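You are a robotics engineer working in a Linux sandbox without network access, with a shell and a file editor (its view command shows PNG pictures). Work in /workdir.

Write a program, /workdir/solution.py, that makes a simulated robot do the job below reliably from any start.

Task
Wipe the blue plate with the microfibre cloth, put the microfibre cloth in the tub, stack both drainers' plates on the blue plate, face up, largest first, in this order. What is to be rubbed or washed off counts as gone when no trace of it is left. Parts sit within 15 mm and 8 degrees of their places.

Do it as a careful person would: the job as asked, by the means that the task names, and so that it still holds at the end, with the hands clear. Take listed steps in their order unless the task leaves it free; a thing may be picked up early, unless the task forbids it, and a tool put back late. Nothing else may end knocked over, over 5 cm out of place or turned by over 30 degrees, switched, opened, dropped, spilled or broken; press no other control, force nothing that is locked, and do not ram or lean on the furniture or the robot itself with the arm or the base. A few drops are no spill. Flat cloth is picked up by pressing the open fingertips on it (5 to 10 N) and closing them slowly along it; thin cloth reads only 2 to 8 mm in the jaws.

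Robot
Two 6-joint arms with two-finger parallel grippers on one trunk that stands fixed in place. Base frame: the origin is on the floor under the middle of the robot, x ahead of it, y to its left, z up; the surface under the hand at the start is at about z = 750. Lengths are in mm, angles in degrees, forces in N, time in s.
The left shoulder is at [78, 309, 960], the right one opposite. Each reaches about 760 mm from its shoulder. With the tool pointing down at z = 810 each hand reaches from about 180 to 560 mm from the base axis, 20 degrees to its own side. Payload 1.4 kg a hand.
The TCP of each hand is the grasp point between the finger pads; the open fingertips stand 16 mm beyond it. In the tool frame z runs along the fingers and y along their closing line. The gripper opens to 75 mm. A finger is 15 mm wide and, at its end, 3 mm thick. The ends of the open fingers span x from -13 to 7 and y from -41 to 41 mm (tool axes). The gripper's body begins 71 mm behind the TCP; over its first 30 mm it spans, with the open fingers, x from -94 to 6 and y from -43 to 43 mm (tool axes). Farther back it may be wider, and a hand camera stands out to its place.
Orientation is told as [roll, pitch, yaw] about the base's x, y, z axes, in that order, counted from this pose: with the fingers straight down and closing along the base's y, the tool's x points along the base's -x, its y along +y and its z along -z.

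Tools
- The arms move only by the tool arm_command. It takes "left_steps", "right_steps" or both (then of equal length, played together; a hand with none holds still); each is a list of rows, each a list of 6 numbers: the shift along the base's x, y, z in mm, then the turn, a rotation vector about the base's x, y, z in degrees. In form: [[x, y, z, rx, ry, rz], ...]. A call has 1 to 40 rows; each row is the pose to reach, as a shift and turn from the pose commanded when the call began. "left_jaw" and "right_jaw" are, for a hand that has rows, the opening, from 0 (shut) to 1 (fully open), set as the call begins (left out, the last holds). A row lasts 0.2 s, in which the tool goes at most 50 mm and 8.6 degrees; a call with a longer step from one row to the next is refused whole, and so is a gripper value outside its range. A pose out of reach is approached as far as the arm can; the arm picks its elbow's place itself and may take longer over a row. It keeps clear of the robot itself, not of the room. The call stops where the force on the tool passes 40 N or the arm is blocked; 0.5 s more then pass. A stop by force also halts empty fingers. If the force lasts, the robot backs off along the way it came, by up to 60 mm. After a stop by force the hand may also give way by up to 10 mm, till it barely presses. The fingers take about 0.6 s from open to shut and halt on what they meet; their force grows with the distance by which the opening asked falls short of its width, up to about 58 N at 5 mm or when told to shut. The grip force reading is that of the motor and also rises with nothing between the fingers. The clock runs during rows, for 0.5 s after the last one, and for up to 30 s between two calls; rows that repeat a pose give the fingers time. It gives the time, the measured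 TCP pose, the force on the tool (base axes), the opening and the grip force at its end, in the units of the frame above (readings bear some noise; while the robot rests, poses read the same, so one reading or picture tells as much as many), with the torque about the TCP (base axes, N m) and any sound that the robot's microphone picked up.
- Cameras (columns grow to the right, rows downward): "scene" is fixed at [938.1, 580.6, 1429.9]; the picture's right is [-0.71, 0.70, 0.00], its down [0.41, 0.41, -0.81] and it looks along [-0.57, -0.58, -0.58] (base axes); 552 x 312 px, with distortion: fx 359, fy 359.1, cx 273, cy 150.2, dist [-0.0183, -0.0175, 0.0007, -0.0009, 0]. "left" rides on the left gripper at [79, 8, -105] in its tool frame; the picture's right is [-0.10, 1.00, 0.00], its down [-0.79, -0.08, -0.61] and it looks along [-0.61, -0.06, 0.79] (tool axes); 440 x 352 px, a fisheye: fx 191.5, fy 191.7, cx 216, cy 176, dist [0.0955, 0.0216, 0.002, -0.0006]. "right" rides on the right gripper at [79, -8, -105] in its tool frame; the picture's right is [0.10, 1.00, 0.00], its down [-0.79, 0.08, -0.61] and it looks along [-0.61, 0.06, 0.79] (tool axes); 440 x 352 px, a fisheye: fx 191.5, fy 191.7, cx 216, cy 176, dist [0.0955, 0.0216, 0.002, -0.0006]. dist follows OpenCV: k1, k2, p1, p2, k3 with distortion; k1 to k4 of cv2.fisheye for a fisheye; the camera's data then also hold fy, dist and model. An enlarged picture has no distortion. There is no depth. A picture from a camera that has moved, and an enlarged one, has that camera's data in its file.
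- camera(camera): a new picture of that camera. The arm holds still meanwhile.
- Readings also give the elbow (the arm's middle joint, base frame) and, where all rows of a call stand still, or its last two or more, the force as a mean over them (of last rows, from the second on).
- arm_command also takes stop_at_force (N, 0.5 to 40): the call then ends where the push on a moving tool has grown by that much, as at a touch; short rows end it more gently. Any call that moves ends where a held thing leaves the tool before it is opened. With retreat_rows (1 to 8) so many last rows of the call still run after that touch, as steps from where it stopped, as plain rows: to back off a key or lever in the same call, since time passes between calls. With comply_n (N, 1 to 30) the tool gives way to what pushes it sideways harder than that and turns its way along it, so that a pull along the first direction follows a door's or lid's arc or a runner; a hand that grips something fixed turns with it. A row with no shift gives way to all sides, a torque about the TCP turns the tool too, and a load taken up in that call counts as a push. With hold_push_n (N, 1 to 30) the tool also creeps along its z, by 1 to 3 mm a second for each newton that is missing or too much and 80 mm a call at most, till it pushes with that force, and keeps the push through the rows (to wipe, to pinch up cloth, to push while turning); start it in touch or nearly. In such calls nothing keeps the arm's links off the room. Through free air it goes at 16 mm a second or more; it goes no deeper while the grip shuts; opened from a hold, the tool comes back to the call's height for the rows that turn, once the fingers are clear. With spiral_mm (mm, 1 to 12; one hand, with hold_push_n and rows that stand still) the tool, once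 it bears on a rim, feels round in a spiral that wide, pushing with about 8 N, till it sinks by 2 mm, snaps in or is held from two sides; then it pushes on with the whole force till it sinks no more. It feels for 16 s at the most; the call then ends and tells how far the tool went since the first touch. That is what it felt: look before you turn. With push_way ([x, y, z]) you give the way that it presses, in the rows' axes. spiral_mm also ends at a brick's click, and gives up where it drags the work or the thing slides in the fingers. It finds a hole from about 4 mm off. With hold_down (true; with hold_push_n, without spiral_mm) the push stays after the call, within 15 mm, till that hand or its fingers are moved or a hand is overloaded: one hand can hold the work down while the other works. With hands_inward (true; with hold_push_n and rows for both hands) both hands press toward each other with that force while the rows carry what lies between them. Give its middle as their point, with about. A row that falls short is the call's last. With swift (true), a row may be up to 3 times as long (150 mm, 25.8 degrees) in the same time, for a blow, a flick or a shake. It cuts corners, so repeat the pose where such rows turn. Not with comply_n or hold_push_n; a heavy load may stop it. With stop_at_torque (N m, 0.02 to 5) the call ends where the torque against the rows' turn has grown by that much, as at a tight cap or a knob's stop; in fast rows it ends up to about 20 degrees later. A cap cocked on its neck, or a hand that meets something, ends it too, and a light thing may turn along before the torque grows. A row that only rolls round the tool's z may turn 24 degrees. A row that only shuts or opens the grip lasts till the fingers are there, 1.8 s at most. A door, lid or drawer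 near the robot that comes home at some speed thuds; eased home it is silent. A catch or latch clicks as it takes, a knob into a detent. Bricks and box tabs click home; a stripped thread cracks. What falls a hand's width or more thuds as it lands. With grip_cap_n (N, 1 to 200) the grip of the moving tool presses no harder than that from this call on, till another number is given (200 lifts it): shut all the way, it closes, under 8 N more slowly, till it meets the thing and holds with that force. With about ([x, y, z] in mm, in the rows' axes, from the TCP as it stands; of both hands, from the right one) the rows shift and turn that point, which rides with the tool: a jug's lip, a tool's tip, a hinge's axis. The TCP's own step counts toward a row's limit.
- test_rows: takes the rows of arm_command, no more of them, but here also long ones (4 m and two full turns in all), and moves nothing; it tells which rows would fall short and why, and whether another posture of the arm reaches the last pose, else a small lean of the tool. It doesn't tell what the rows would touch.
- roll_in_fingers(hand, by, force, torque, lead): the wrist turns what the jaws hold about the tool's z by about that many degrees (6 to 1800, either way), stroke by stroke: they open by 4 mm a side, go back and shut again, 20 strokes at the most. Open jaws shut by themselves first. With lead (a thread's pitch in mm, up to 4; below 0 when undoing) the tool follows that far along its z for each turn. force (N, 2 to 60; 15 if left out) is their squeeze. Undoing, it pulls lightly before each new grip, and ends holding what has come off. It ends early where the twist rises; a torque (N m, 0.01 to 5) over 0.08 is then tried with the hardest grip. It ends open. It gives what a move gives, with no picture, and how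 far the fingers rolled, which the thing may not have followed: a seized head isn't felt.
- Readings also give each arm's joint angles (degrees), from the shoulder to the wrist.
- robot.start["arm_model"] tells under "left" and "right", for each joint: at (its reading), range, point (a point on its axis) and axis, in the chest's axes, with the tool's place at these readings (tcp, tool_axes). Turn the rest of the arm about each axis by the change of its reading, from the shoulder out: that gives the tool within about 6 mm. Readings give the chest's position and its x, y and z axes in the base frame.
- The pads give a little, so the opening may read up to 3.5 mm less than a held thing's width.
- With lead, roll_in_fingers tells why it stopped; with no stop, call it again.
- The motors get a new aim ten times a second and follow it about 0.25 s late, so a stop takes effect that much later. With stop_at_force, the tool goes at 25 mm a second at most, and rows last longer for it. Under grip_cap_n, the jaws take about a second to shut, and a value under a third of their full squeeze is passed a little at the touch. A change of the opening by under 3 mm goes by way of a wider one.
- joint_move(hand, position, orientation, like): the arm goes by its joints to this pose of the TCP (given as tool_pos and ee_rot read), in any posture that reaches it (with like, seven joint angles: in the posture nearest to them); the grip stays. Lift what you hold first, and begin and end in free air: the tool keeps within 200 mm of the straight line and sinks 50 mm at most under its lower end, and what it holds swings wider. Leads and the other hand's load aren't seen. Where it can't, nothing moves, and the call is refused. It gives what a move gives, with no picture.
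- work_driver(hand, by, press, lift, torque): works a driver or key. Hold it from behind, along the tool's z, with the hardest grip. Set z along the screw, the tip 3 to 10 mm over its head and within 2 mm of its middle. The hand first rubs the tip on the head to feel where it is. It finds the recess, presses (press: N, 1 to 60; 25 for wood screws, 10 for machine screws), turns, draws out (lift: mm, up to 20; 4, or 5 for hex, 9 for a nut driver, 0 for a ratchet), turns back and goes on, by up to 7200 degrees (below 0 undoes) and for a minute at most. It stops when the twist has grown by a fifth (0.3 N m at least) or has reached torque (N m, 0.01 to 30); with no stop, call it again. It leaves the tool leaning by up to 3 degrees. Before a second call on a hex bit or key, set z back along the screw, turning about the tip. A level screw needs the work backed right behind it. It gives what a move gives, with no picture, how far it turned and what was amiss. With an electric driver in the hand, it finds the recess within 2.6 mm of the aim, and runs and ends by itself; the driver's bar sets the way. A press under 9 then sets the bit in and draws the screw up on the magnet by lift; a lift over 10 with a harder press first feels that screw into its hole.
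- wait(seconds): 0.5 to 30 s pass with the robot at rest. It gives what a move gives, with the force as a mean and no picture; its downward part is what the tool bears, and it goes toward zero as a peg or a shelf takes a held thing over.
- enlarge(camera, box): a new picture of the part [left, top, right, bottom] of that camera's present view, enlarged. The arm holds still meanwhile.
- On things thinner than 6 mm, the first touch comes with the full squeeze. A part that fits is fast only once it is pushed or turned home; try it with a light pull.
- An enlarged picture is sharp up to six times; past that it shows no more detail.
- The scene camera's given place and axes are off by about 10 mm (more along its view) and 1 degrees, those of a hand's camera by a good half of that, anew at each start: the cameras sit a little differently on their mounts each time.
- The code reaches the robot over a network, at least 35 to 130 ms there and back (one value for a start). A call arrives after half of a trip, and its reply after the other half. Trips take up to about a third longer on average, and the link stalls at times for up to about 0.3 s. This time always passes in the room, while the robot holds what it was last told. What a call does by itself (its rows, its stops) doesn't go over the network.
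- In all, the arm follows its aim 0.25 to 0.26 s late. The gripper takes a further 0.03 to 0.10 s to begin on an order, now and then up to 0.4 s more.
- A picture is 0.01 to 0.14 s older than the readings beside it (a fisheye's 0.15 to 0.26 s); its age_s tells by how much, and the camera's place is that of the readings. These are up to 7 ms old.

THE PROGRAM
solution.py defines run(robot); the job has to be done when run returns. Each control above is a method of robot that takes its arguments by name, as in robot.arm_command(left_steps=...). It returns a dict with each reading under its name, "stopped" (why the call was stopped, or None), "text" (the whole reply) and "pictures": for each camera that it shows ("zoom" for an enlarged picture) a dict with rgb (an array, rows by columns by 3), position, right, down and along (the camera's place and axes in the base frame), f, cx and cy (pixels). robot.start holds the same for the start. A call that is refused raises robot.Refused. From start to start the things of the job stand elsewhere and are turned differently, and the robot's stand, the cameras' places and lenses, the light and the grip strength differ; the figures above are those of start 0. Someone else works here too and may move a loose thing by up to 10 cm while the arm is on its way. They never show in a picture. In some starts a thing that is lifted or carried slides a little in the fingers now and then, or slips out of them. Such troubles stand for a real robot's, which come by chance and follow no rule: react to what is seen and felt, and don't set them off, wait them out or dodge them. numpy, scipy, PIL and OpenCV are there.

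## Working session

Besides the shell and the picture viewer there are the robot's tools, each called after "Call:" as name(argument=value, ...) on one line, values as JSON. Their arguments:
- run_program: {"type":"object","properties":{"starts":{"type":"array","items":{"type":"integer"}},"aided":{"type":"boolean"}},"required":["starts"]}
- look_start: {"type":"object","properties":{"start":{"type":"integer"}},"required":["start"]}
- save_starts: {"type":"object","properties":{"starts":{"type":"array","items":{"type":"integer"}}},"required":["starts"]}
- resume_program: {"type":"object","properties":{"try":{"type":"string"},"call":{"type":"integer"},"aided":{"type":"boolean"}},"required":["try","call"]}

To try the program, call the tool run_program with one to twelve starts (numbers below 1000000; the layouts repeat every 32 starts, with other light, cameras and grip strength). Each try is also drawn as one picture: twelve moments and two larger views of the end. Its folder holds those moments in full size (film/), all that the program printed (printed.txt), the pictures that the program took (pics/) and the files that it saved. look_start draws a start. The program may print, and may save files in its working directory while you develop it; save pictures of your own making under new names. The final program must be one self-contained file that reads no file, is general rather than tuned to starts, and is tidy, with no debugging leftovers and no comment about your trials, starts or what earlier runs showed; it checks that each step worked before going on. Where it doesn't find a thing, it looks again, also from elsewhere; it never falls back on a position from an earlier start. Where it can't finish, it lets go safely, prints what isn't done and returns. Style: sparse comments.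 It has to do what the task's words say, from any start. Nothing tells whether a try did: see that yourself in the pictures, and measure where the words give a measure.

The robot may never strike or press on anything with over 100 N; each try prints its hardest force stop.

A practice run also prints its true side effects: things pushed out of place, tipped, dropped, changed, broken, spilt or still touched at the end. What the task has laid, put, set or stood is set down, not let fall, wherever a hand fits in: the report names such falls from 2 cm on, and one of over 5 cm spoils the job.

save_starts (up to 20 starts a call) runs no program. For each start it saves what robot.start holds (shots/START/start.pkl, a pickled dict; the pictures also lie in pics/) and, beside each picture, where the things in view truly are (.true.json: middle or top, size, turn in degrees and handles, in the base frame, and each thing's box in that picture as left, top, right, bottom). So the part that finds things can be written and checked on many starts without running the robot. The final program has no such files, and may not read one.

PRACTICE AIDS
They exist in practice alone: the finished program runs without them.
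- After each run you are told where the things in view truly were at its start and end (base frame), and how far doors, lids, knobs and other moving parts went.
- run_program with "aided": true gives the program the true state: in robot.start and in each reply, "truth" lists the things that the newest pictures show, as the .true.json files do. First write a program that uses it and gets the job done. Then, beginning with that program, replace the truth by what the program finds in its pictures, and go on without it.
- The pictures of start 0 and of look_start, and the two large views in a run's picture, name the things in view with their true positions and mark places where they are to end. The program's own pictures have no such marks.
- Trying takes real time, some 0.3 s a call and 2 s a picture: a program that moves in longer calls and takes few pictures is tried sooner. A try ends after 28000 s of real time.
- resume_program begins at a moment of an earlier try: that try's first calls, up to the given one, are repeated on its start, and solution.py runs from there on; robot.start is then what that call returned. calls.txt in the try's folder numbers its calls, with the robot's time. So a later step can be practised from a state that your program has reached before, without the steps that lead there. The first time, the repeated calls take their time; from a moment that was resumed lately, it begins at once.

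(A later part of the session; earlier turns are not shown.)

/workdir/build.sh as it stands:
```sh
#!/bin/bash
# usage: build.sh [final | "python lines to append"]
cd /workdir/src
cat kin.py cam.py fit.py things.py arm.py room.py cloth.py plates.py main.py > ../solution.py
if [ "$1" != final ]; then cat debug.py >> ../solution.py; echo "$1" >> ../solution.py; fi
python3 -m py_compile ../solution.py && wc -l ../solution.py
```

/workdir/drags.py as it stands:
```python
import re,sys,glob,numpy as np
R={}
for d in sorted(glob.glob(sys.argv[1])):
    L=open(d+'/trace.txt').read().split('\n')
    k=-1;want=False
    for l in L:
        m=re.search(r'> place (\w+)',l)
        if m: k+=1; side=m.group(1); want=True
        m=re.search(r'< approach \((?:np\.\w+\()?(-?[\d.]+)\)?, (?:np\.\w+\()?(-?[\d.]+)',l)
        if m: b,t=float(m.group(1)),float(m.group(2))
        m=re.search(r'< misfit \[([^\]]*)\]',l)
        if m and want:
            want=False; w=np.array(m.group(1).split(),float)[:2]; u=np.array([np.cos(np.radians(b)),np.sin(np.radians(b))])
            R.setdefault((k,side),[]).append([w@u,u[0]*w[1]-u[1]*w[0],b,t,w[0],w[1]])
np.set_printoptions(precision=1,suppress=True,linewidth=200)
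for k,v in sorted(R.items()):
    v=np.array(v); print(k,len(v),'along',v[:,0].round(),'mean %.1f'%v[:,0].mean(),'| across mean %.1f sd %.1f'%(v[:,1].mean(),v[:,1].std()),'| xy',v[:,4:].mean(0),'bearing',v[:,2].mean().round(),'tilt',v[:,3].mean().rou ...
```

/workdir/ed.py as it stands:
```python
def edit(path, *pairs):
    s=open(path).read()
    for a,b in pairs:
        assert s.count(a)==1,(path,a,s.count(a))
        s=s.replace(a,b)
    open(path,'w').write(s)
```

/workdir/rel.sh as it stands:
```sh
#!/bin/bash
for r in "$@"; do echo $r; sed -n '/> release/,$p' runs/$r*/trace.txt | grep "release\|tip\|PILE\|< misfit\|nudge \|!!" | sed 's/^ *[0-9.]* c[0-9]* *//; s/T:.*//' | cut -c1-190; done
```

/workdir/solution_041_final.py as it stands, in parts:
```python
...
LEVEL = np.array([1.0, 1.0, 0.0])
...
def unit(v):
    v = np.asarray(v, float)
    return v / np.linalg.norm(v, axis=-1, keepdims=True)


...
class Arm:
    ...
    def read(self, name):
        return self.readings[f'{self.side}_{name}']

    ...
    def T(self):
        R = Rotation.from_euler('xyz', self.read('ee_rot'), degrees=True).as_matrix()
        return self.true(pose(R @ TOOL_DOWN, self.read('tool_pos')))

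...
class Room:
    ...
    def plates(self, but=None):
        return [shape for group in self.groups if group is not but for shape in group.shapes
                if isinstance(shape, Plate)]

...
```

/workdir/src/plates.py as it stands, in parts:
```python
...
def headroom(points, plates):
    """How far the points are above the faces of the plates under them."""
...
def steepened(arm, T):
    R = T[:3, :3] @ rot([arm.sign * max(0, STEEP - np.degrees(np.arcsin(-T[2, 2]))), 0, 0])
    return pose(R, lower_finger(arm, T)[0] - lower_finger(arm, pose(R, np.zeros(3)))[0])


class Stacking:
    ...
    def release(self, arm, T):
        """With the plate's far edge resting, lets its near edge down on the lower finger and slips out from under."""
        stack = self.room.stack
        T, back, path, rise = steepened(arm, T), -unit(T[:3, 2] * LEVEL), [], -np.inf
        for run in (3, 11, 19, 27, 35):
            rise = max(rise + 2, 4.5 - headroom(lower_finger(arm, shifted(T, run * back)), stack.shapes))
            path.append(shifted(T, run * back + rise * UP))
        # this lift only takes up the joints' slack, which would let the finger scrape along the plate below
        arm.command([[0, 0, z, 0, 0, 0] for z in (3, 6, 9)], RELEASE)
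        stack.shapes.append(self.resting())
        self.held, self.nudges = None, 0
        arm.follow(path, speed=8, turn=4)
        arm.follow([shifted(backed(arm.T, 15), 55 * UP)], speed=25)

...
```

Call:
run_program(starts=[44,60,10,21,5,18], aided=true)

```text
start 44: the program ran to its end; ended at 388 s after 254 calls; force stops 0; side effects: none; picture: runs/042_start44/film.png
truly, at the start (base frame, mm): microfibre cloth middle [577.0, -221.0, 767.0], its own corners [[468.0, -188.0, 756.0], [576.0, -224.0, 753.0], [626.0, -263.0, 753.0], [579.0, -225.0, 791.0]], 31% lying open; blue plate middle [440.0, 10.0, 765.0], turned -90.0 degrees; cloth tub top [585.0, 250.0, 754.0], turned -90.0 degrees; enamel plate middle [388.0, 419.0, 848.0], turned -63.0 degrees; enamel plate middle [358.0, -397.0, 848.0], turned 108.0 degrees; snack plate middle [390.0, 368.0, 833.0], turned -63.0 degrees; snack plate middle [392.0, 324.0, 833.0], turned -63.0 degrees; snack plate middle [364.0, -346.0, 833.0], turned 108.0 degrees; cake plate middle [394.0, 272.0, 819.0], turned -63.0 degrees; cake plate middle [370.0, -295.0, 819.0], turned 108.0 degrees; sambal dish middle [397.0, 222.0, 803.0], turned -63.0 degrees; sambal dish middle [376.0, -245.0, 803.0], turned 108.0 degrees; plate drainer middle [370.0, -294.0, 828.0], turned 83.0 degrees; plate drainer middle [392.0, 316.0, 828.0], turned -88.0 degrees; tub middle [585.0, 250.0, 772.0], turned -90.0 degrees
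truly, at the end (base frame, mm): microfibre cloth middle [588.0, 261.0, 775.0], its own corners [[574.0, 177.0, 757.0], [570.0, 265.0, 798.0], [637.0, 241.0, 765.0], [581.0, 354.0, 777.0]], 29% lying open; blue plate middle [440.0, 10.0, 765.0], turned -90.0 degrees; cloth tub top [585.0, 250.0, 754.0], turned -90.0 degrees; enamel plate middle [441.0, 7.0, 772.0], turned -38.0 degrees; enamel plate middle [440.0, 10.0, 778.0], turned 54.0 degrees; snack plate middle [440.0, 10.0, 788.0], turned -41.0 degrees; snack plate middle [440.0, 7.0, 794.0], turned -41.0 degrees; snack plate middle [439.0, 7.0, 782.0], turned 53.0 degrees; cake plate middle [441.0, 5.0, 798.0], turned -40.0 degrees; cake plate middle [438.0, 8.0, 805.0], turned 49.0 degrees; sambal dish middle [442.0, 7.0, 817.0], turned -40.0 degrees; sambal dish middle [440.0, 9.0, 811.0], turned 50.0 degrees; plate drainer middle [374.0, -296.0, 828.0], turned 81.0 degrees; plate drainer middle [392.0, 319.0, 828.0], turned -87.0 degrees; tub middle [585.0, 250.0, 772.0], turned -90.0 degrees; checked towel middle [344.0, -598.0, 777.0], its own corners [[334.0, -580.0, 751.0], [364.0, -693.0, 773.0], [316.0, -604.0, 800.0], [363.0, -468.0, 751.0]], 17% lying open
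Done.

start 60: the program ran to its end; ended at 399 s after 264 calls; force stops 0; side effects: none; picture: runs/042_start60/film.png
truly, at the start (base frame, mm): microfibre cloth middle [627.0, -271.0, 767.0], its own corners [[518.0, -238.0, 756.0], [626.0, -274.0, 753.0], [676.0, -313.0, 753.0], [629.0, -275.0, 791.0]], 31% lying open; blue plate middle [490.0, -40.0, 765.0], turned -90.0 degrees; cloth tub top [635.0, 200.0, 754.0], turned -90.0 degrees; enamel plate middle [421.0, 364.0, 848.0], turned -62.0 degrees; enamel plate middle [483.0, -441.0, 848.0], turned 126.0 degrees; snack plate middle [424.0, 312.0, 833.0], turned -62.0 degrees; snack plate middle [426.0, 268.0, 833.0], turned -62.0 degrees; snack plate middle [473.0, -390.0, 833.0], turned 126.0 degrees; cake plate middle [429.0, 217.0, 819.0], turned -62.0 degrees; cake plate middle [464.0, -340.0, 819.0], turned 126.0 degrees; sambal dish middle [432.0, 167.0, 803.0], turned -62.0 degrees; sambal dish middle [454.0, -291.0, 803.0], turned 126.0 degrees; checked towel middle [394.0, -648.0, 777.0], its own corners [[384.0, -630.0, 751.0], [414.0, -743.0, 773.0], [366.0, -654.0, 800.0], [413.0, -518.0, 751.0]], 17% lying open; plate drainer middle [427.0, 260.0, 828.0], turned -87.0 degrees; plate drainer middle [464.0, -339.0, 828.0], turned 101.0 degrees
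truly, at the end (base frame, mm): microfibre cloth middle [609.0, 202.0, 776.0], its own corners [[581.0, 121.0, 757.0], [593.0, 198.0, 795.0], [702.0, 197.0, 765.0], [603.0, 190.0, 756.0]], 23% lying open; blue plate middle [490.0, -40.0, 765.0], turned -90.0 degrees; cloth tub top [635.0, 200.0, 754.0], turned -90.0 degrees; enamel plate middle [488.0, -39.0, 772.0], turned -39.0 degrees; enamel plate middle [490.0, -40.0, 778.0], turned 58.0 degrees; snack plate middle [488.0, -43.0, 788.0], turned -44.0 degrees; snack plate middle [489.0, -45.0, 794.0], turned -44.0 degrees; snack plate middle [485.0, -41.0, 782.0], turned 57.0 degrees; cake plate middle [486.0, -41.0, 798.0], turned -40.0 degrees; cake plate middle [483.0, -40.0, 805.0], turned 54.0 degrees; sambal dish middle [482.0, -38.0, 817.0], turned -36.0 degrees; sambal dish middle [480.0, -35.0, 811.0], turned 53.0 degrees; plate drainer middle [427.0, 265.0, 828.0], turned -86.0 degrees; plate drainer middle [465.0, -341.0, 828.0], turned 100.0 degrees; tub middle [635.0, 200.0, 772.0], turned -90.0 degrees
Done.

start 10: the program ran to its end; ended at 416 s after 282 calls; force stops 0; side effects: none; picture: runs/042_start10/film.png
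truly, at the start (base frame, mm): microfibre cloth middle [627.0, -271.0, 767.0], its own corners [[518.0, -238.0, 756.0], [626.0, -274.0, 753.0], [676.0, -313.0, 753.0], [629.0, -275.0, 791.0]], 31% lying open; blue plate middle [490.0, -40.0, 765.0], turned -90.0 degrees; cloth tub top [635.0, 200.0, 754.0], turned -90.0 degrees; enamel plate middle [421.0, 361.0, 848.0], turned -76.0 degrees; enamel plate middle [449.0, -444.0, 848.0], turned 115.0 degrees; snack plate middle [411.0, 310.0, 833.0], turned -76.0 degrees; snack plate middle [403.0, 267.0, 833.0], turned -76.0 degrees; snack plate middle [449.0, -392.0, 833.0], turned 115.0 degrees; cake plate middle [394.0, 216.0, 819.0], turned -76.0 degrees; cake plate middle [449.0, -341.0, 819.0], turned 115.0 degrees; sambal dish middle [385.0, 167.0, 803.0], turned -76.0 degrees; sambal dish middle [449.0, -291.0, 803.0], turned 115.0 degrees; checked towel middle [394.0, -648.0, 777.0], its own corners [[384.0, -630.0, 751.0], [414.0, -743.0, 773.0], [366.0, -654.0, 800.0], [413.0, -518.0, 751.0]], 17% lying open; plate drainer middle [402.0, 259.0, 828.0], turned -101.0 degrees; plate drainer middle [449.0, -340.0, 828.0], turned 90.0 degrees
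truly, at the end (base frame, mm): microfibre cloth middle [641.0, 215.0, 774.0], its own corners [[604.0, 122.0, 757.0], [630.0, 220.0, 786.0], [709.0, 146.0, 780.0], [625.0, 246.0, 824.0]], 31% lying open; blue plate middle [490.0, -40.0, 765.0], turned -90.0 degrees; enamel plate middle [488.0, -43.0, 772.0], turned -49.0 degrees; enamel plate middle [489.0, -42.0, 778.0], turned 57.0 degrees; snack plate middle [495.0, -40.0, 789.0], turned -48.0 degrees; snack plate middle [497.0, -42.0, 795.0], turned -46.0 degrees; snack plate middle [496.0, -37.0, 783.0], turned 58.0 degrees; cake plate middle [493.0, -41.0, 799.0], turned -42.0 degrees; cake plate middle [493.0, -38.0, 806.0], turned 49.0 degrees; sambal dish middle [492.0, -38.0, 818.0], turned -38.0 degrees; sambal dish middle [492.0, -37.0, 812.0], turned 53.0 degrees; plate drainer middle [403.0, 262.0, 828.0], turned -100.0 degrees; plate drainer middle [449.0, -342.0, 828.0], turned 90.0 degrees; tub middle [635.0, 200.0, 772.0], turned -90.0 degrees
Done.

start 21: the program ran to its end; ended at 414 s after 276 calls; force stops 0; side effects: none; picture: runs/042_start21/film.png
truly, at the start (base frame, mm): microfibre cloth middle [627.0, -171.0, 767.0], its own corners [[518.0, -138.0, 756.0], [626.0, -174.0, 753.0], [676.0, -213.0, 753.0], [629.0, -175.0, 791.0]], 31% lying open; blue plate middle [490.0, 60.0, 765.0], turned -90.0 degrees; cloth tub top [635.0, 300.0, 754.0], turned -90.0 degrees; enamel plate middle [392.0, 461.0, 848.0], turned -55.0 degrees; enamel plate middle [394.0, -344.0, 848.0], turned 114.0 degrees; snack plate middle [401.0, 410.0, 833.0], turned -55.0 degrees; snack plate middle [409.0, 367.0, 833.0], turned -55.0 degrees; snack plate middle [395.0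, -292.0, 833.0], turned 114.0 degrees; cake plate middle [417.0, 316.0, 819.0], turned -55.0 degrees; cake plate middle [395.0, -241.0, 819.0], turned 114.0 degrees; sambal dish middle [426.0, 267.0, 803.0], turned -55.0 degrees; sambal dish middle [396.0, -191.0, 803.0], turned 114.0 degrees; checked towel middle [394.0, -548.0, 777.0], its own corners [[384.0, -530.0, 751.0], [414.0, -643.0, 773.0], [366.0, -554.0, 800.0], [413.0, -418.0, 751.0]], 17% lying open; plate drainer middle [410.0, 359.0, 828.0], turned -80.0 degrees; plate drainer middle [395.0, -240.0, 828.0], turned 89.0 degrees
truly, at the end (base frame, mm): microfibre cloth middle [643.0, 319.0, 777.0], its own corners [[586.0, 242.0, 758.0], [630.0, 330.0, 797.0], [696.0, 281.0, 757.0], [598.0, 353.0, 765.0]], 31% lying open; blue plate middle [488.0, 62.0, 765.0], turned -88.0 degrees; cloth tub top [635.0, 300.0, 754.0], turned -90.0 degrees; enamel plate middle [489.0, 60.0, 772.0], turned -33.0 degrees; enamel plate middle [490.0, 60.0, 778.0], turned 58.0 degrees; snack plate middle [493.0, 60.0, 788.0], turned -40.0 degrees; snack plate middle [491.0, 62.0, 794.0], turned -41.0 degrees; snack plate middle [494.0, 63.0, 782.0], turned 58.0 degrees; cake plate middle [484.0, 64.0, 798.0], turned -35.0 degrees; cake plate middle [486.0, 64.0, 805.0], turned 56.0 degrees; sambal dish middle [490.0, 62.0, 817.0], turned -37.0 degrees; sambal dish middle [488.0, 65.0, 811.0], turned 58.0 degrees; plate drainer middle [396.0, -243.0, 828.0], turned 89.0 degrees; plate drainer middle [409.0, 362.0, 828.0], turned -80.0 degrees; checked towel middle [394.0, -548.0, 777.0], its own corners [[384.0, -530.0, 751.0], [414.0, -643.0, 773.0], [366.0, -554.0, 800.0], [413.0, -418.0, 751.0]], 17% lying open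; tub middle [635.0, 300.0, 772.0], turned -90.0 degrees
Done.

start 5: the program ran to its end; ended at 384 s after 254 calls; force stops 0; side effects: none; picture: runs/042_start5/film.png
truly, at the start (base frame, mm): microfibre cloth middle [627.0, -271.0, 767.0], its own corners [[518.0, -238.0, 756.0], [626.0, -274.0, 753.0], [676.0, -313.0, 753.0], [629.0, -275.0, 791.0]], 31% lying open; blue plate middle [490.0, -40.0, 765.0], turned -90.0 degrees; cloth tub top [635.0, 200.0, 754.0], turned -90.0 degrees; enamel plate middle [446.0, 364.0, 848.0], turned -66.0 degrees; enamel plate middle [400.0, -441.0, 848.0], turned 105.0 degrees; snack plate middle [445.0, 312.0, 833.0], turned -66.0 degrees; snack plate middle [444.0, 268.0, 833.0], turned -66.0 degrees; snack plate middle [409.0, -390.0, 833.0], turned 105.0 degrees; cake plate middle [443.0, 217.0, 819.0], turned -66.0 degrees; cake plate middle [418.0, -339.0, 819.0], turned 105.0 degrees; sambal dish middle [442.0, 167.0, 803.0], turned -67.0 degrees; sambal dish middle [426.0, -290.0, 803.0], turned 105.0 degrees; plate drainer middle [444.0, 261.0, 828.0], turned -91.0 degrees; plate drainer middle [418.0, -339.0, 828.0], turned 80.0 degrees
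truly, at the end (base frame, mm): microfibre cloth middle [633.0, 218.0, 775.0], its own corners [[651.0, 190.0, 757.0], [633.0, 215.0, 776.0], [718.0, 211.0, 772.0], [598.0, 238.0, 808.0]], 30% lying open; blue plate middle [490.0, -40.0, 765.0], turned -90.0 degrees; cloth tub top [635.0, 200.0, 754.0], turned -90.0 degrees; enamel plate middle [486.0, -38.0, 772.0], turned -37.0 degrees; enamel plate middle [490.0, -39.0, 778.0], turned 53.0 degrees; snack plate middle [489.0, -41.0, 788.0], turned -40.0 degrees; snack plate middle [489.0, -41.0, 794.0], turned -40.0 degrees; snack plate middle [487.0, -40.0, 782.0], turned 53.0 degrees; cake plate middle [487.0, -41.0, 798.0], turned -38.0 degrees; cake plate middle [489.0, -39.0, 805.0], turned 51.0 degrees; sambal dish middle [481.0, -37.0, 817.0], turned -40.0 degrees; sambal dish middle [480.0, -34.0, 811.0], turned 47.0 degrees; plate drainer middle [419.0, -343.0, 828.0], turned 79.0 degrees; plate drainer middle [445.0, 265.0, 828.0], turned -91.0 degrees; tub middle [635.0, 200.0, 772.0], turned -90.0 degrees
Done.

start 18: the program ran to its end; ended at 367 s after 249 calls; force stops 0; side effects: none; picture: runs/042_start18/film.png
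truly, at the start (base frame, mm): microfibre cloth middle [627.0, -221.0, 767.0], its own corners [[518.0, -188.0, 756.0], [626.0, -224.0, 753.0], [676.0, -263.0, 753.0], [629.0, -225.0, 791.0]], 31% lying open; blue plate middle [490.0, 10.0, 765.0], turned -90.0 degrees; cloth tub top [635.0, 250.0, 754.0], turned -90.0 degrees; enamel plate middle [393.0, 418.0, 848.0], turned -60.0 degrees; enamel plate middle [419.0, -403.0, 848.0], turned 107.0 degrees; snack plate middle [397.0, 367.0, 833.0], turned -60.0 degrees; snack plate middle [402.0, 323.0, 833.0], turned -60.0 degrees; snack plate middle [426.0, -352.0, 833.0], turned 107.0 degrees; cake plate middle [406.0, 272.0, 819.0], turned -60.0 degrees; cake plate middle [433.0, -301.0, 819.0], turned 107.0 degrees; sambal dish middle [411.0, 222.0, 803.0], turned -60.0 degrees; sambal dish middle [440.0, -251.0, 803.0], turned 107.0 degrees; checked towel middle [394.0, -598.0, 777.0], its own corners [[384.0, -580.0, 751.0], [414.0, -693.0, 773.0], [366.0, -604.0, 800.0], [413.0, -468.0, 751.0]], 17% lying open; plate drainer middle [402.0, 315.0, 828.0], turned -85.0 degrees; plate drainer middle [433.0, -301.0, 828.0], turned 82.0 degrees
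truly, at the end (base frame, mm): microfibre cloth middle [619.0, 243.0, 773.0], its own corners [[572.0, 209.0, 757.0], [635.0, 277.0, 768.0], [695.0, 221.0, 765.0], [633.0, 241.0, 802.0]], 29% lying open; blue plate middle [490.0, 10.0, 765.0], turned -90.0 degrees; cloth tub top [635.0, 250.0, 754.0], turned -90.0 degrees; enamel plate middle [486.0, 13.0, 772.0], turned -42.0 degrees; enamel plate middle [490.0, 12.0, 778.0], turned 51.0 degrees; snack plate middle [492.0, 13.0, 788.0], turned -41.0 degrees; snack plate middle [496.0, 11.0, 795.0], turned -42.0 degrees; snack plate middle [493.0, 10.0, 782.0], turned 54.0 degrees; cake plate middle [489.0, 9.0, 799.0], turned -37.0 degrees; cake plate middle [493.0, 13.0, 806.0], turned 53.0 degrees; sambal dish middle [486.0, 14.0, 818.0], turned -39.0 degrees; sambal dish middle [487.0, 18.0, 812.0], turned 59.0 degrees; plate drainer middle [404.0, 318.0, 828.0], turned -83.0 degrees; plate drainer middle [436.0, -305.0, 828.0], turned 80.0 degrees; tub middle [635.0, 250.0, 772.0], turned -90.0 degrees; checked towel middle [394.0, -598.0, 777.0], its own corners [[384.0, -580.0, 751.0], [414.0, -693.0, 773.0], [366.0, -604.0, 800.0], [413.0, -468.0, 751.0]], 17% lying open
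Done.
```

```bash
cd /workdir; python3 piles.py 042 v; python3 drags.py 'runs/042*'
```

```text
042_start10 nudges 2
   sam r at [8 6] under moved [0 0] misfit [-4.4 -6.2]
     nudged to [6 0] under [4 2]
   sam l at [2 2] under moved [-4  3] misfit [ 0.8 -1.3]
   max off axis 7.3  max off under 8.6
042_start18 nudges 0
   sna l at [8 0] under moved [1 0] misfit [-3.9  0.3]
   sam l at [-4  4] under moved [-7  2] misfit [ 6.5 -2.1]
   max off axis 8.5  max off under 7.8
042_start21 nudges 1
   sna l at [ 9 -4] under moved [0 0] misfit [-4.4  3.7]
   cak l at [ 8 -6] under moved [-1  0] misfit [-5.4  5.5]
     nudged to [-4  2] under [2 0]
   max off axis 6.1  max off under 7.3
042_start44 nudges 1
     nudged to [0 0] under [-1 -3]
   max off axis 5.1  max off under 4.2
042_start5 nudges 1
     nudged to [-1  0] under [-4  1]
   sam l at [-9  3] under moved [-7  2] misfit [ 6.1 -3.3]
   max off axis 11.7  max off under 10.3
042_start60 nudges 1
   sna l at [-12   5] under moved [0 0] misfit [ 9.8 -3.5]
     nudged to [-4 -2] under [-5 -1]
   sam l at [-8  2] under moved [-7  5] misfit [ 5.7 -3.1]
   max off axis 11.2  max off under 5.8
(0, 'left') 6 along [-0.  4. -2. -3.  4.  2.] mean 0.7 | across mean 1.1 sd 1.3 | xy [1.1 0.5] bearing -31.0 tilt 18.0
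(1, 'right') 6 along [ 5.  4.  2.  2. -1. -0.] mean 2.0 | across mean -1.3 sd 1.4 | xy [2.4 0. ] bearing 35.0 tilt 18.0
(2, 'right') 6 along [-4.  1. -2.  4.  3.  4.] mean 1.0 | across mean -1.1 sd 1.1 | xy [ 1.5 -0.3] bearing 35.0 tilt 10.0
(3, 'left') 6 along [ 0.  4. -2.  9.  9. 10.] mean 5.2 | across mean 1.0 sd 0.8 | xy [ 4.9 -2.2] bearing -35.0 tilt 10.0
(4, 'left') 6 along [-3. -3. -6.  2.  2. -3.] mean -1.9 | across mean 1.2 sd 1.6 | xy [-0.8  2.1] bearing -35.0 tilt 10.0
(5, 'left') 6 along [ 0.  2. -8. -1.  1.  1.] mean -0.8 | across mean 2.4 sd 0.8 | xy [0.7 2.5] bearing -35.0 tilt 12.0
(6, 'right') 6 along [-3. -4. -3.  1. -4.  2.] mean -1.6 | across mean -1.6 sd 1.0 | xy [-0.4 -2.2] bearing 35.0 tilt 12.0
(7, 'right') 6 along [-7. -3. -1. -0. -1. -0.] mean -2.2 | across mean -2.9 sd 1.3 | xy [-0.1 -3.7] bearing 35.0 tilt 7.0
(8, 'left') 6 along [ 1.  7.  1. -2.  7.  6.] mean 3.4 | across mean 0.4 sd 0.9 | xy [ 3.1 -1.6] bearing -35.0 tilt 7.0
```

```bash
cd /workdir; cat > /tmp/e.py <<'E'
from ed import edit
edit('src/plates.py',
("""        T, back, path, rise = steepened(arm, T), -unit(T[:3, 2] * LEVEL), [], -np.inf
""","""        T, back, path, rise = steepened(arm, T), -unit(T[:3, 2] * LEVEL), [], -np.inf
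        berth = 450 / stack.shapes[-1].kind.radius  # a small plate is dragged along by the lightest touch
"""),
("rise = max(rise + 2, 4.5 - headroom(","rise = max(rise + 2, berth - headroom("))
E
python3 -c "import sys; sys.path.insert(0,'/workdir'); exec(open('/tmp/e.py').read())"; ./build.sh "$(cat y1.py)"; for s in 5 60 18; do t=$(grep "> pick left" runs/042_start$s/trace.txt | tail -1 | awk '{print $1}'); echo $s $(grep " $t s" runs/042_start$s/calls.txt); done
```

```text
1557 ../solution.py
5 233 352.7 s arm_command
60 242 366.5 s arm_command
18 228 336.9 s arm_command
```

Call:
resume_program(try="runs/042_start5", call=233, aided=true)

```text
start 5: the program ran to its end; ended at 385 s after 28 calls; force stops 0; side effects: none; picture: runs/043_start5/film.png
truly, at the start (base frame, mm): microfibre cloth middle [627.0, -271.0, 767.0], its own corners [[518.0, -238.0, 756.0], [626.0, -274.0, 753.0], [676.0, -313.0, 753.0], [629.0, -275.0, 791.0]], 31% lying open; blue plate middle [490.0, -40.0, 765.0], turned -90.0 degrees; cloth tub top [635.0, 200.0, 754.0], turned -90.0 degrees; enamel plate middle [446.0, 364.0, 848.0], turned -66.0 degrees; enamel plate middle [400.0, -441.0, 848.0], turned 105.0 degrees; snack plate middle [445.0, 312.0, 833.0], turned -66.0 degrees; snack plate middle [444.0, 268.0, 833.0], turned -66.0 degrees; snack plate middle [409.0, -390.0, 833.0], turned 105.0 degrees; cake plate middle [443.0, 217.0, 819.0], turned -66.0 degrees; cake plate middle [418.0, -339.0, 819.0], turned 105.0 degrees; sambal dish middle [442.0, 167.0, 803.0], turned -67.0 degrees; sambal dish middle [426.0, -290.0, 803.0], turned 105.0 degrees; plate drainer middle [444.0, 261.0, 828.0], turned -91.0 degrees; plate drainer middle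 [418.0, -339.0, 828.0], turned 80.0 degrees
truly, at the end (base frame, mm): microfibre cloth middle [633.0, 218.0, 775.0], its own corners [[651.0, 190.0, 757.0], [633.0, 215.0, 776.0], [718.0, 211.0, 772.0], [598.0, 238.0, 808.0]], 30% lying open; blue plate middle [490.0, -40.0, 765.0], turned -90.0 degrees; enamel plate middle [486.0, -38.0, 772.0], turned -37.0 degrees; enamel plate middle [490.0, -39.0, 778.0], turned 53.0 degrees; snack plate middle [489.0, -41.0, 788.0], turned -40.0 degrees; snack plate middle [489.0, -41.0, 794.0], turned -40.0 degrees; snack plate middle [487.0, -40.0, 782.0], turned 53.0 degrees; cake plate middle [487.0, -41.0, 798.0], turned -38.0 degrees; cake plate middle [490.0, -39.0, 805.0], turned 51.0 degrees; sambal dish middle [485.0, -38.0, 817.0], turned -36.0 degrees; sambal dish middle [486.0, -36.0, 811.0], turned 49.0 degrees; plate drainer middle [445.0, 263.0, 828.0], turned -91.0 degrees; plate drainer middle [419.0, -343.0, 828.0], turned 79.0 degrees; tub middle [635.0, 200.0, 772.0], turned -90.0 degrees
```

Call:
resume_program(try="runs/042_start60", call=242, aided=true)

```text
start 60: the program ran to its end; ended at 400 s after 29 calls; force stops 0; side effects: none; picture: runs/044_start60/film.png
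truly, at the start (base frame, mm): microfibre cloth middle [627.0, -271.0, 767.0], its own corners [[518.0, -238.0, 756.0], [626.0, -274.0, 753.0], [676.0, -313.0, 753.0], [629.0, -275.0, 791.0]], 31% lying open; blue plate middle [490.0, -40.0, 765.0], turned -90.0 degrees; cloth tub top [635.0, 200.0, 754.0], turned -90.0 degrees; enamel plate middle [421.0, 364.0, 848.0], turned -62.0 degrees; enamel plate middle [483.0, -441.0, 848.0], turned 126.0 degrees; snack plate middle [424.0, 312.0, 833.0], turned -62.0 degrees; snack plate middle [426.0, 268.0, 833.0], turned -62.0 degrees; snack plate middle [473.0, -390.0, 833.0], turned 126.0 degrees; cake plate middle [429.0, 217.0, 819.0], turned -62.0 degrees; cake plate middle [464.0, -340.0, 819.0], turned 126.0 degrees; sambal dish middle [432.0, 167.0, 803.0], turned -62.0 degrees; sambal dish middle [454.0, -291.0, 803.0], turned 126.0 degrees; checked towel middle [394.0, -648.0, 777.0], its own corners [[384.0, -630.0, 751.0], [414.0, -743.0, 773.0], [366.0, -654.0, 800.0], [413.0, -518.0, 751.0]], 17% lying open; plate drainer middle [427.0, 260.0, 828.0], turned -87.0 degrees; plate drainer middle [464.0, -339.0, 828.0], turned 101.0 degrees
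truly, at the end (base frame, mm): microfibre cloth middle [609.0, 202.0, 776.0], its own corners [[581.0, 121.0, 757.0], [593.0, 198.0, 795.0], [702.0, 197.0, 765.0], [603.0, 190.0, 756.0]], 23% lying open; blue plate middle [490.0, -40.0, 765.0], turned -90.0 degrees; cloth tub top [635.0, 200.0, 754.0], turned -90.0 degrees; enamel plate middle [488.0, -39.0, 772.0], turned -39.0 degrees; enamel plate middle [490.0, -40.0, 778.0], turned 58.0 degrees; snack plate middle [488.0, -43.0, 788.0], turned -44.0 degrees; snack plate middle [489.0, -45.0, 794.0], turned -44.0 degrees; snack plate middle [485.0, -41.0, 782.0], turned 57.0 degrees; cake plate middle [486.0, -41.0, 798.0], turned -40.0 degrees; cake plate middle [483.0, -40.0, 805.0], turned 54.0 degrees; sambal dish middle [487.0, -40.0, 817.0], turned -35.0 degrees; sambal dish middle [486.0, -38.0, 811.0], turned 54.0 degrees; plate drainer middle [427.0, 264.0, 828.0], turned -86.0 degrees; tub middle [635.0, 200.0, 772.0], turned -90.0 degrees; plate drainer middle [465.0, -341.0, 828.0], turned 100.0 degrees; hanging loop middle [679.0, 201.0, 762.0]
```

```bash
cd /workdir; for r in 043 044; do grep PILE runs/$r*/trace.txt | head -1 | awk '{print $(NF-1),$NF}'; ./rel.sh $r | sed 's/ena(.*sna([^)]*) //'; done
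```

```text
cak(0,1,805|0) sam(-3,4,811|0)
043
> release left 
tip [-37.7  26.2 818.2] pitch 35 cak(0,1,805|0) sam(-3,4,811|0) sam(-2,1,818|2)
tip [-65.7  44.8 833.5] pitch 56 cak(0,1,805|0) sam(-4,4,811|0) sam(-5,2,817|0)
tip [-75.1  50.4 897.6] pitch 56 cak(0,1,805|0) sam(-4,4,811|0) sam(-5,2,817|0)
PILE cak(-3,-1,798|0) cak(0,1,805|0) sam(-4,4,811|0) sam(-5,2,817|0)
< misfit [ 3.6 -2.   0. ] top-under [-0.6 -0.6  4.2] n [-0.2 -0.1] top z 823.7 
PILE cak(-3,-1,798|0) cak(0,1,805|0) sam(-4,4,811|0) sam(-5,2,817|0)
cak(-7,0,805|0) sam(-3,0,811|0)
044
> release left 
tip [-36.8  25.6 817.1] pitch 35 cak(-7,0,805|0) sam(-3,1,811|0) sam(0,-1,817|2)
tip [-67.9  45.3 832. ] pitch 57 cak(-7,0,805|0) sam(-4,2,811|0) sam(-3,0,817|0)
tip [-75.3  50.5 896. ] pitch 56 cak(-7,0,805|0) sam(-4,2,811|0) sam(-3,0,817|0)
PILE cak(-4,-1,798|0) cak(-7,0,805|0) sam(-4,2,811|0) sam(-3,0,817|0)
< misfit [ 1.9 -1.   0. ] top-under [0.8 0.2 4.6] n [0.2 0.2] top z 824.1 
PILE cak(-4,-1,798|0) cak(-7,0,805|0) sam(-4,2,811|0) sam(-3,0,817|0)
```

```bash
cd /workdir; ./build.sh final; cp solution.py solution_045.py; rm -rf src_v19; cp -r src src_v19; awk 'length>120{print FILENAME": "FNR}' solution.py; python3 -m pyflakes solution.py 2>&1 | head; sed -n 1,143p solution.py; grep -n "#" solution.py | grep -v "# -----"
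```

```text
1405 ../solution.py
python3.13: No module named pyflakes
"""Wipes the blue plate, puts the cloth in the tub, and stacks the drainers' plates on the blue plate.

Plates are found by fitting their rims to the edges in the hand cameras' pictures. The same fits tell how far
a hand truly is from where it is read, so each grasp and each set-down is aimed from a close look.
"""
from collections import Counter, namedtuple
from contextlib import suppress
from functools import cached_property

import cv2
import numpy as np
from scipy.spatial import cKDTree
from scipy.spatial.transform import Rotation

UP = np.array([0.0, 0.0, 1.0])
LEVEL = np.array([1.0, 1.0, 0.0])
TOOL_DOWN = np.diag([-1.0, 1.0, -1.0])


# ---------------------------------------------------------------- geometry

def unit(v):
    v = np.asarray(v, float)
    return v / np.linalg.norm(v, axis=-1, keepdims=True)


def rot(vector):
    """Rotation matrix of a rotation vector in degrees."""
    return cv2.Rodrigues(np.radians(np.asarray(vector, float)))[0]


def rotvec(R):
    return Rotation.from_matrix(R).as_rotvec(degrees=True)


def pose(R, p):
    T = np.eye(4)
    T[:3, :3], T[:3, 3] = R, p
    return T


def turned(vector):
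    return pose(rot(vector), np.zeros(3))


def inv(T):
    return pose(T[:3, :3].T, -T[:3, :3].T @ T[:3, 3])


def apply(T, points):
    return np.asarray(points, float) @ T[:3, :3].T + T[:3, 3]


def shifted(T, shift):
    return pose(T[:3, :3], T[:3, 3] + shift)


def backed(T, distance):
    """A tool pose drawn back along its fingers."""
    return shifted(T, -distance * T[:3, 2])


def frame(z, y, p):
    """Pose at p with this z axis and its y axis as near to y as can be."""
    z = unit(z)
    x = unit(np.cross(y, z))
    return pose(np.column_stack([x, np.cross(z, x), z]), p)


def heading(degrees):
    return np.array([np.cos(np.radians(degrees)), np.sin(np.radians(degrees)), 0.0])


def azimuth(v):
    return np.degrees(np.arctan2(v[1], v[0]))


def angle_about(axis, a, b):
    """The turn about the axis that takes a to b."""
    return np.degrees(np.arctan2(axis @ np.cross(a, b), a @ b - (a @ axis) * (b @ axis)))


def gap(A, B):
    """Shift and turn from pose A to pose B, in the base's axes."""
    return np.r_[B[:3, 3] - A[:3, 3], rotvec(B[:3, :3] @ A[:3, :3].T)]


def between(A, B, t):
    d = gap(A, B) * t
    return pose(rot(d[3:]) @ A[:3, :3], A[:3, 3] + d[:3])


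class Chain:
    """Kinematics of one arm (yaw, three pitch joints, yaw, roll), from the robot's own description."""

    def __init__(self, model, chest):
        self.used = [i for i, (low, high) in enumerate(model['range']) if high > low]
        self.at = np.array(model['at'], float)[self.used]
        self.low, self.high = np.array(model['range'], float)[self.used].T
        self.points = apply(chest, np.array(model['point'])[self.used])
        self.axes = unit(np.array(model['axis'])[self.used]) @ chest[:3, :3].T
        self.tool = chest @ frame(model['tool_axes'][2], model['tool_axes'][1], model['tcp'])
        self.base = self.points[0]
        self.wrist = self.points[4] + self.axes[4] * ((self.points[5] - self.points[4]) @ self.axes[4])

    def forward(self, q):
        """The tool's pose, and the joints' points and axes."""
        R, t = np.eye(3), np.zeros(3)
        points, axes = [], []
        for point, axis, turn in zip(self.points, self.axes, q - self.at):
            points.append(R @ point + t)
            axes.append(R @ axis)
            R = R @ rot(axis * turn)
            t = points[-1] - R @ point
        return pose(R, t) @ self.tool, np.array(points), np.array(axes)

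    def solve(self, T):
        """Joint angles for T, within their limits or not; None if T is too far away."""
        swivel, pitch, _, _, yaw, roll = self.axes
        motion = T @ inv(self.tool)
        wrist = apply(motion, self.wrist) - self.base
        q0 = angle_about(swivel, self.wrist - self.base, wrist)
        back = rot(-q0 * swivel)
        R = back @ motion[:3, :3]
        total = angle_about(pitch, np.cross(pitch, roll), np.cross(pitch, R @ roll))
        pitched = rot(total * pitch)
        q4 = angle_about(yaw, roll, pitched.T @ R @ roll)
        q5 = angle_about(roll, yaw, (pitched @ rot(q4 * yaw)).T @ R @ yaw)
        reach = back @ wrist + self.base + pitched @ (self.points[3] - self.wrist) - self.points[1]
        upper, lower = np.diff(self.points[1:4], axis=0)
        a, b, c = (np.linalg.norm(np.cross(pitch, v)) for v in (upper, lower, reach))
        if not abs(a - b) < c < a + b:
            return None
        q2 = np.degrees(np.arccos((c * c - a * a - b * b) / (2 * a * b))) - angle_about(pitch, upper, lower)
        q1 = angle_about(pitch, upper + rot(q2 * pitch) @ lower, reach)
        middle = (self.low + self.high) / 2
        return (self.at + [q0, q1, q2, total - q1 - q2, q4, q5] - middle + 180) % 360 - 180 + middle

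    def margin(self, q):
        """Degrees to the nearest joint limit, a nearly straight elbow counting as one."""
        if q is None:
            return -90.0
        return min((q - self.low).min(), (self.high - q).min(), (q[2] - 24) / 2)
360:# slope: of the wall under the rim; grip: how far the fingertips go along it; floor: how high the next plate sits
367:# each drainer's plates, with the places of their rims' middles along the drainer and above the table
395:    # circles on its bowl, as shares of its radius and of its height below the rim
1053:# how steeply the fingers point down as they offer a plate, and as they slip out from under it without dragging it
1100:        # the plate in the hand (in the tool's frame), as it stood in its slot, and its way out of there
1103:        # counts from the moment that a plate is let go till it is seen to lie well
1285:        berth = 450 / stack.shapes[-1].kind.radius  # a small plate is dragged along by the lightest touch
1289:        # this lift only takes up the joints' slack, which would let the finger scrape along the plate below
```

```bash
cd /workdir; python3 - <<'E'
import ast,re
s=open('solution.py').read(); t=ast.parse(s)
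names=[n.name for n in ast.walk(t) if isinstance(n,(ast.FunctionDef,ast.ClassDef))]+[x.id for n in t.body if isinstance(n,ast.Assign) for y in n.targets for x in ast.walk(y) if isinstance(x,ast.Name)]
print([n for n in names if len(re.findall(r'\b'+n+r'\b',s))<2])
for f in ast.walk(t):
    if isinstance(f,ast.FunctionDef):
        st={n.id for n in ast.walk(f) if isinstance(n,ast.Name) and isinstance(n.ctx,ast.Store)}|{a.arg for a in f.args.args}
        ld={n.id for n in ast.walk(f) if isinstance(n,ast.Name) and isinstance(n.ctx,ast.Load)}
        if st-ld-{'_','self'}: print(f.name,st-ld)
print(re.findall(r'open\(|truth|pickle',s))
E
```

```text
[]
hides {'eye', 'self', 'points'}
[]
```

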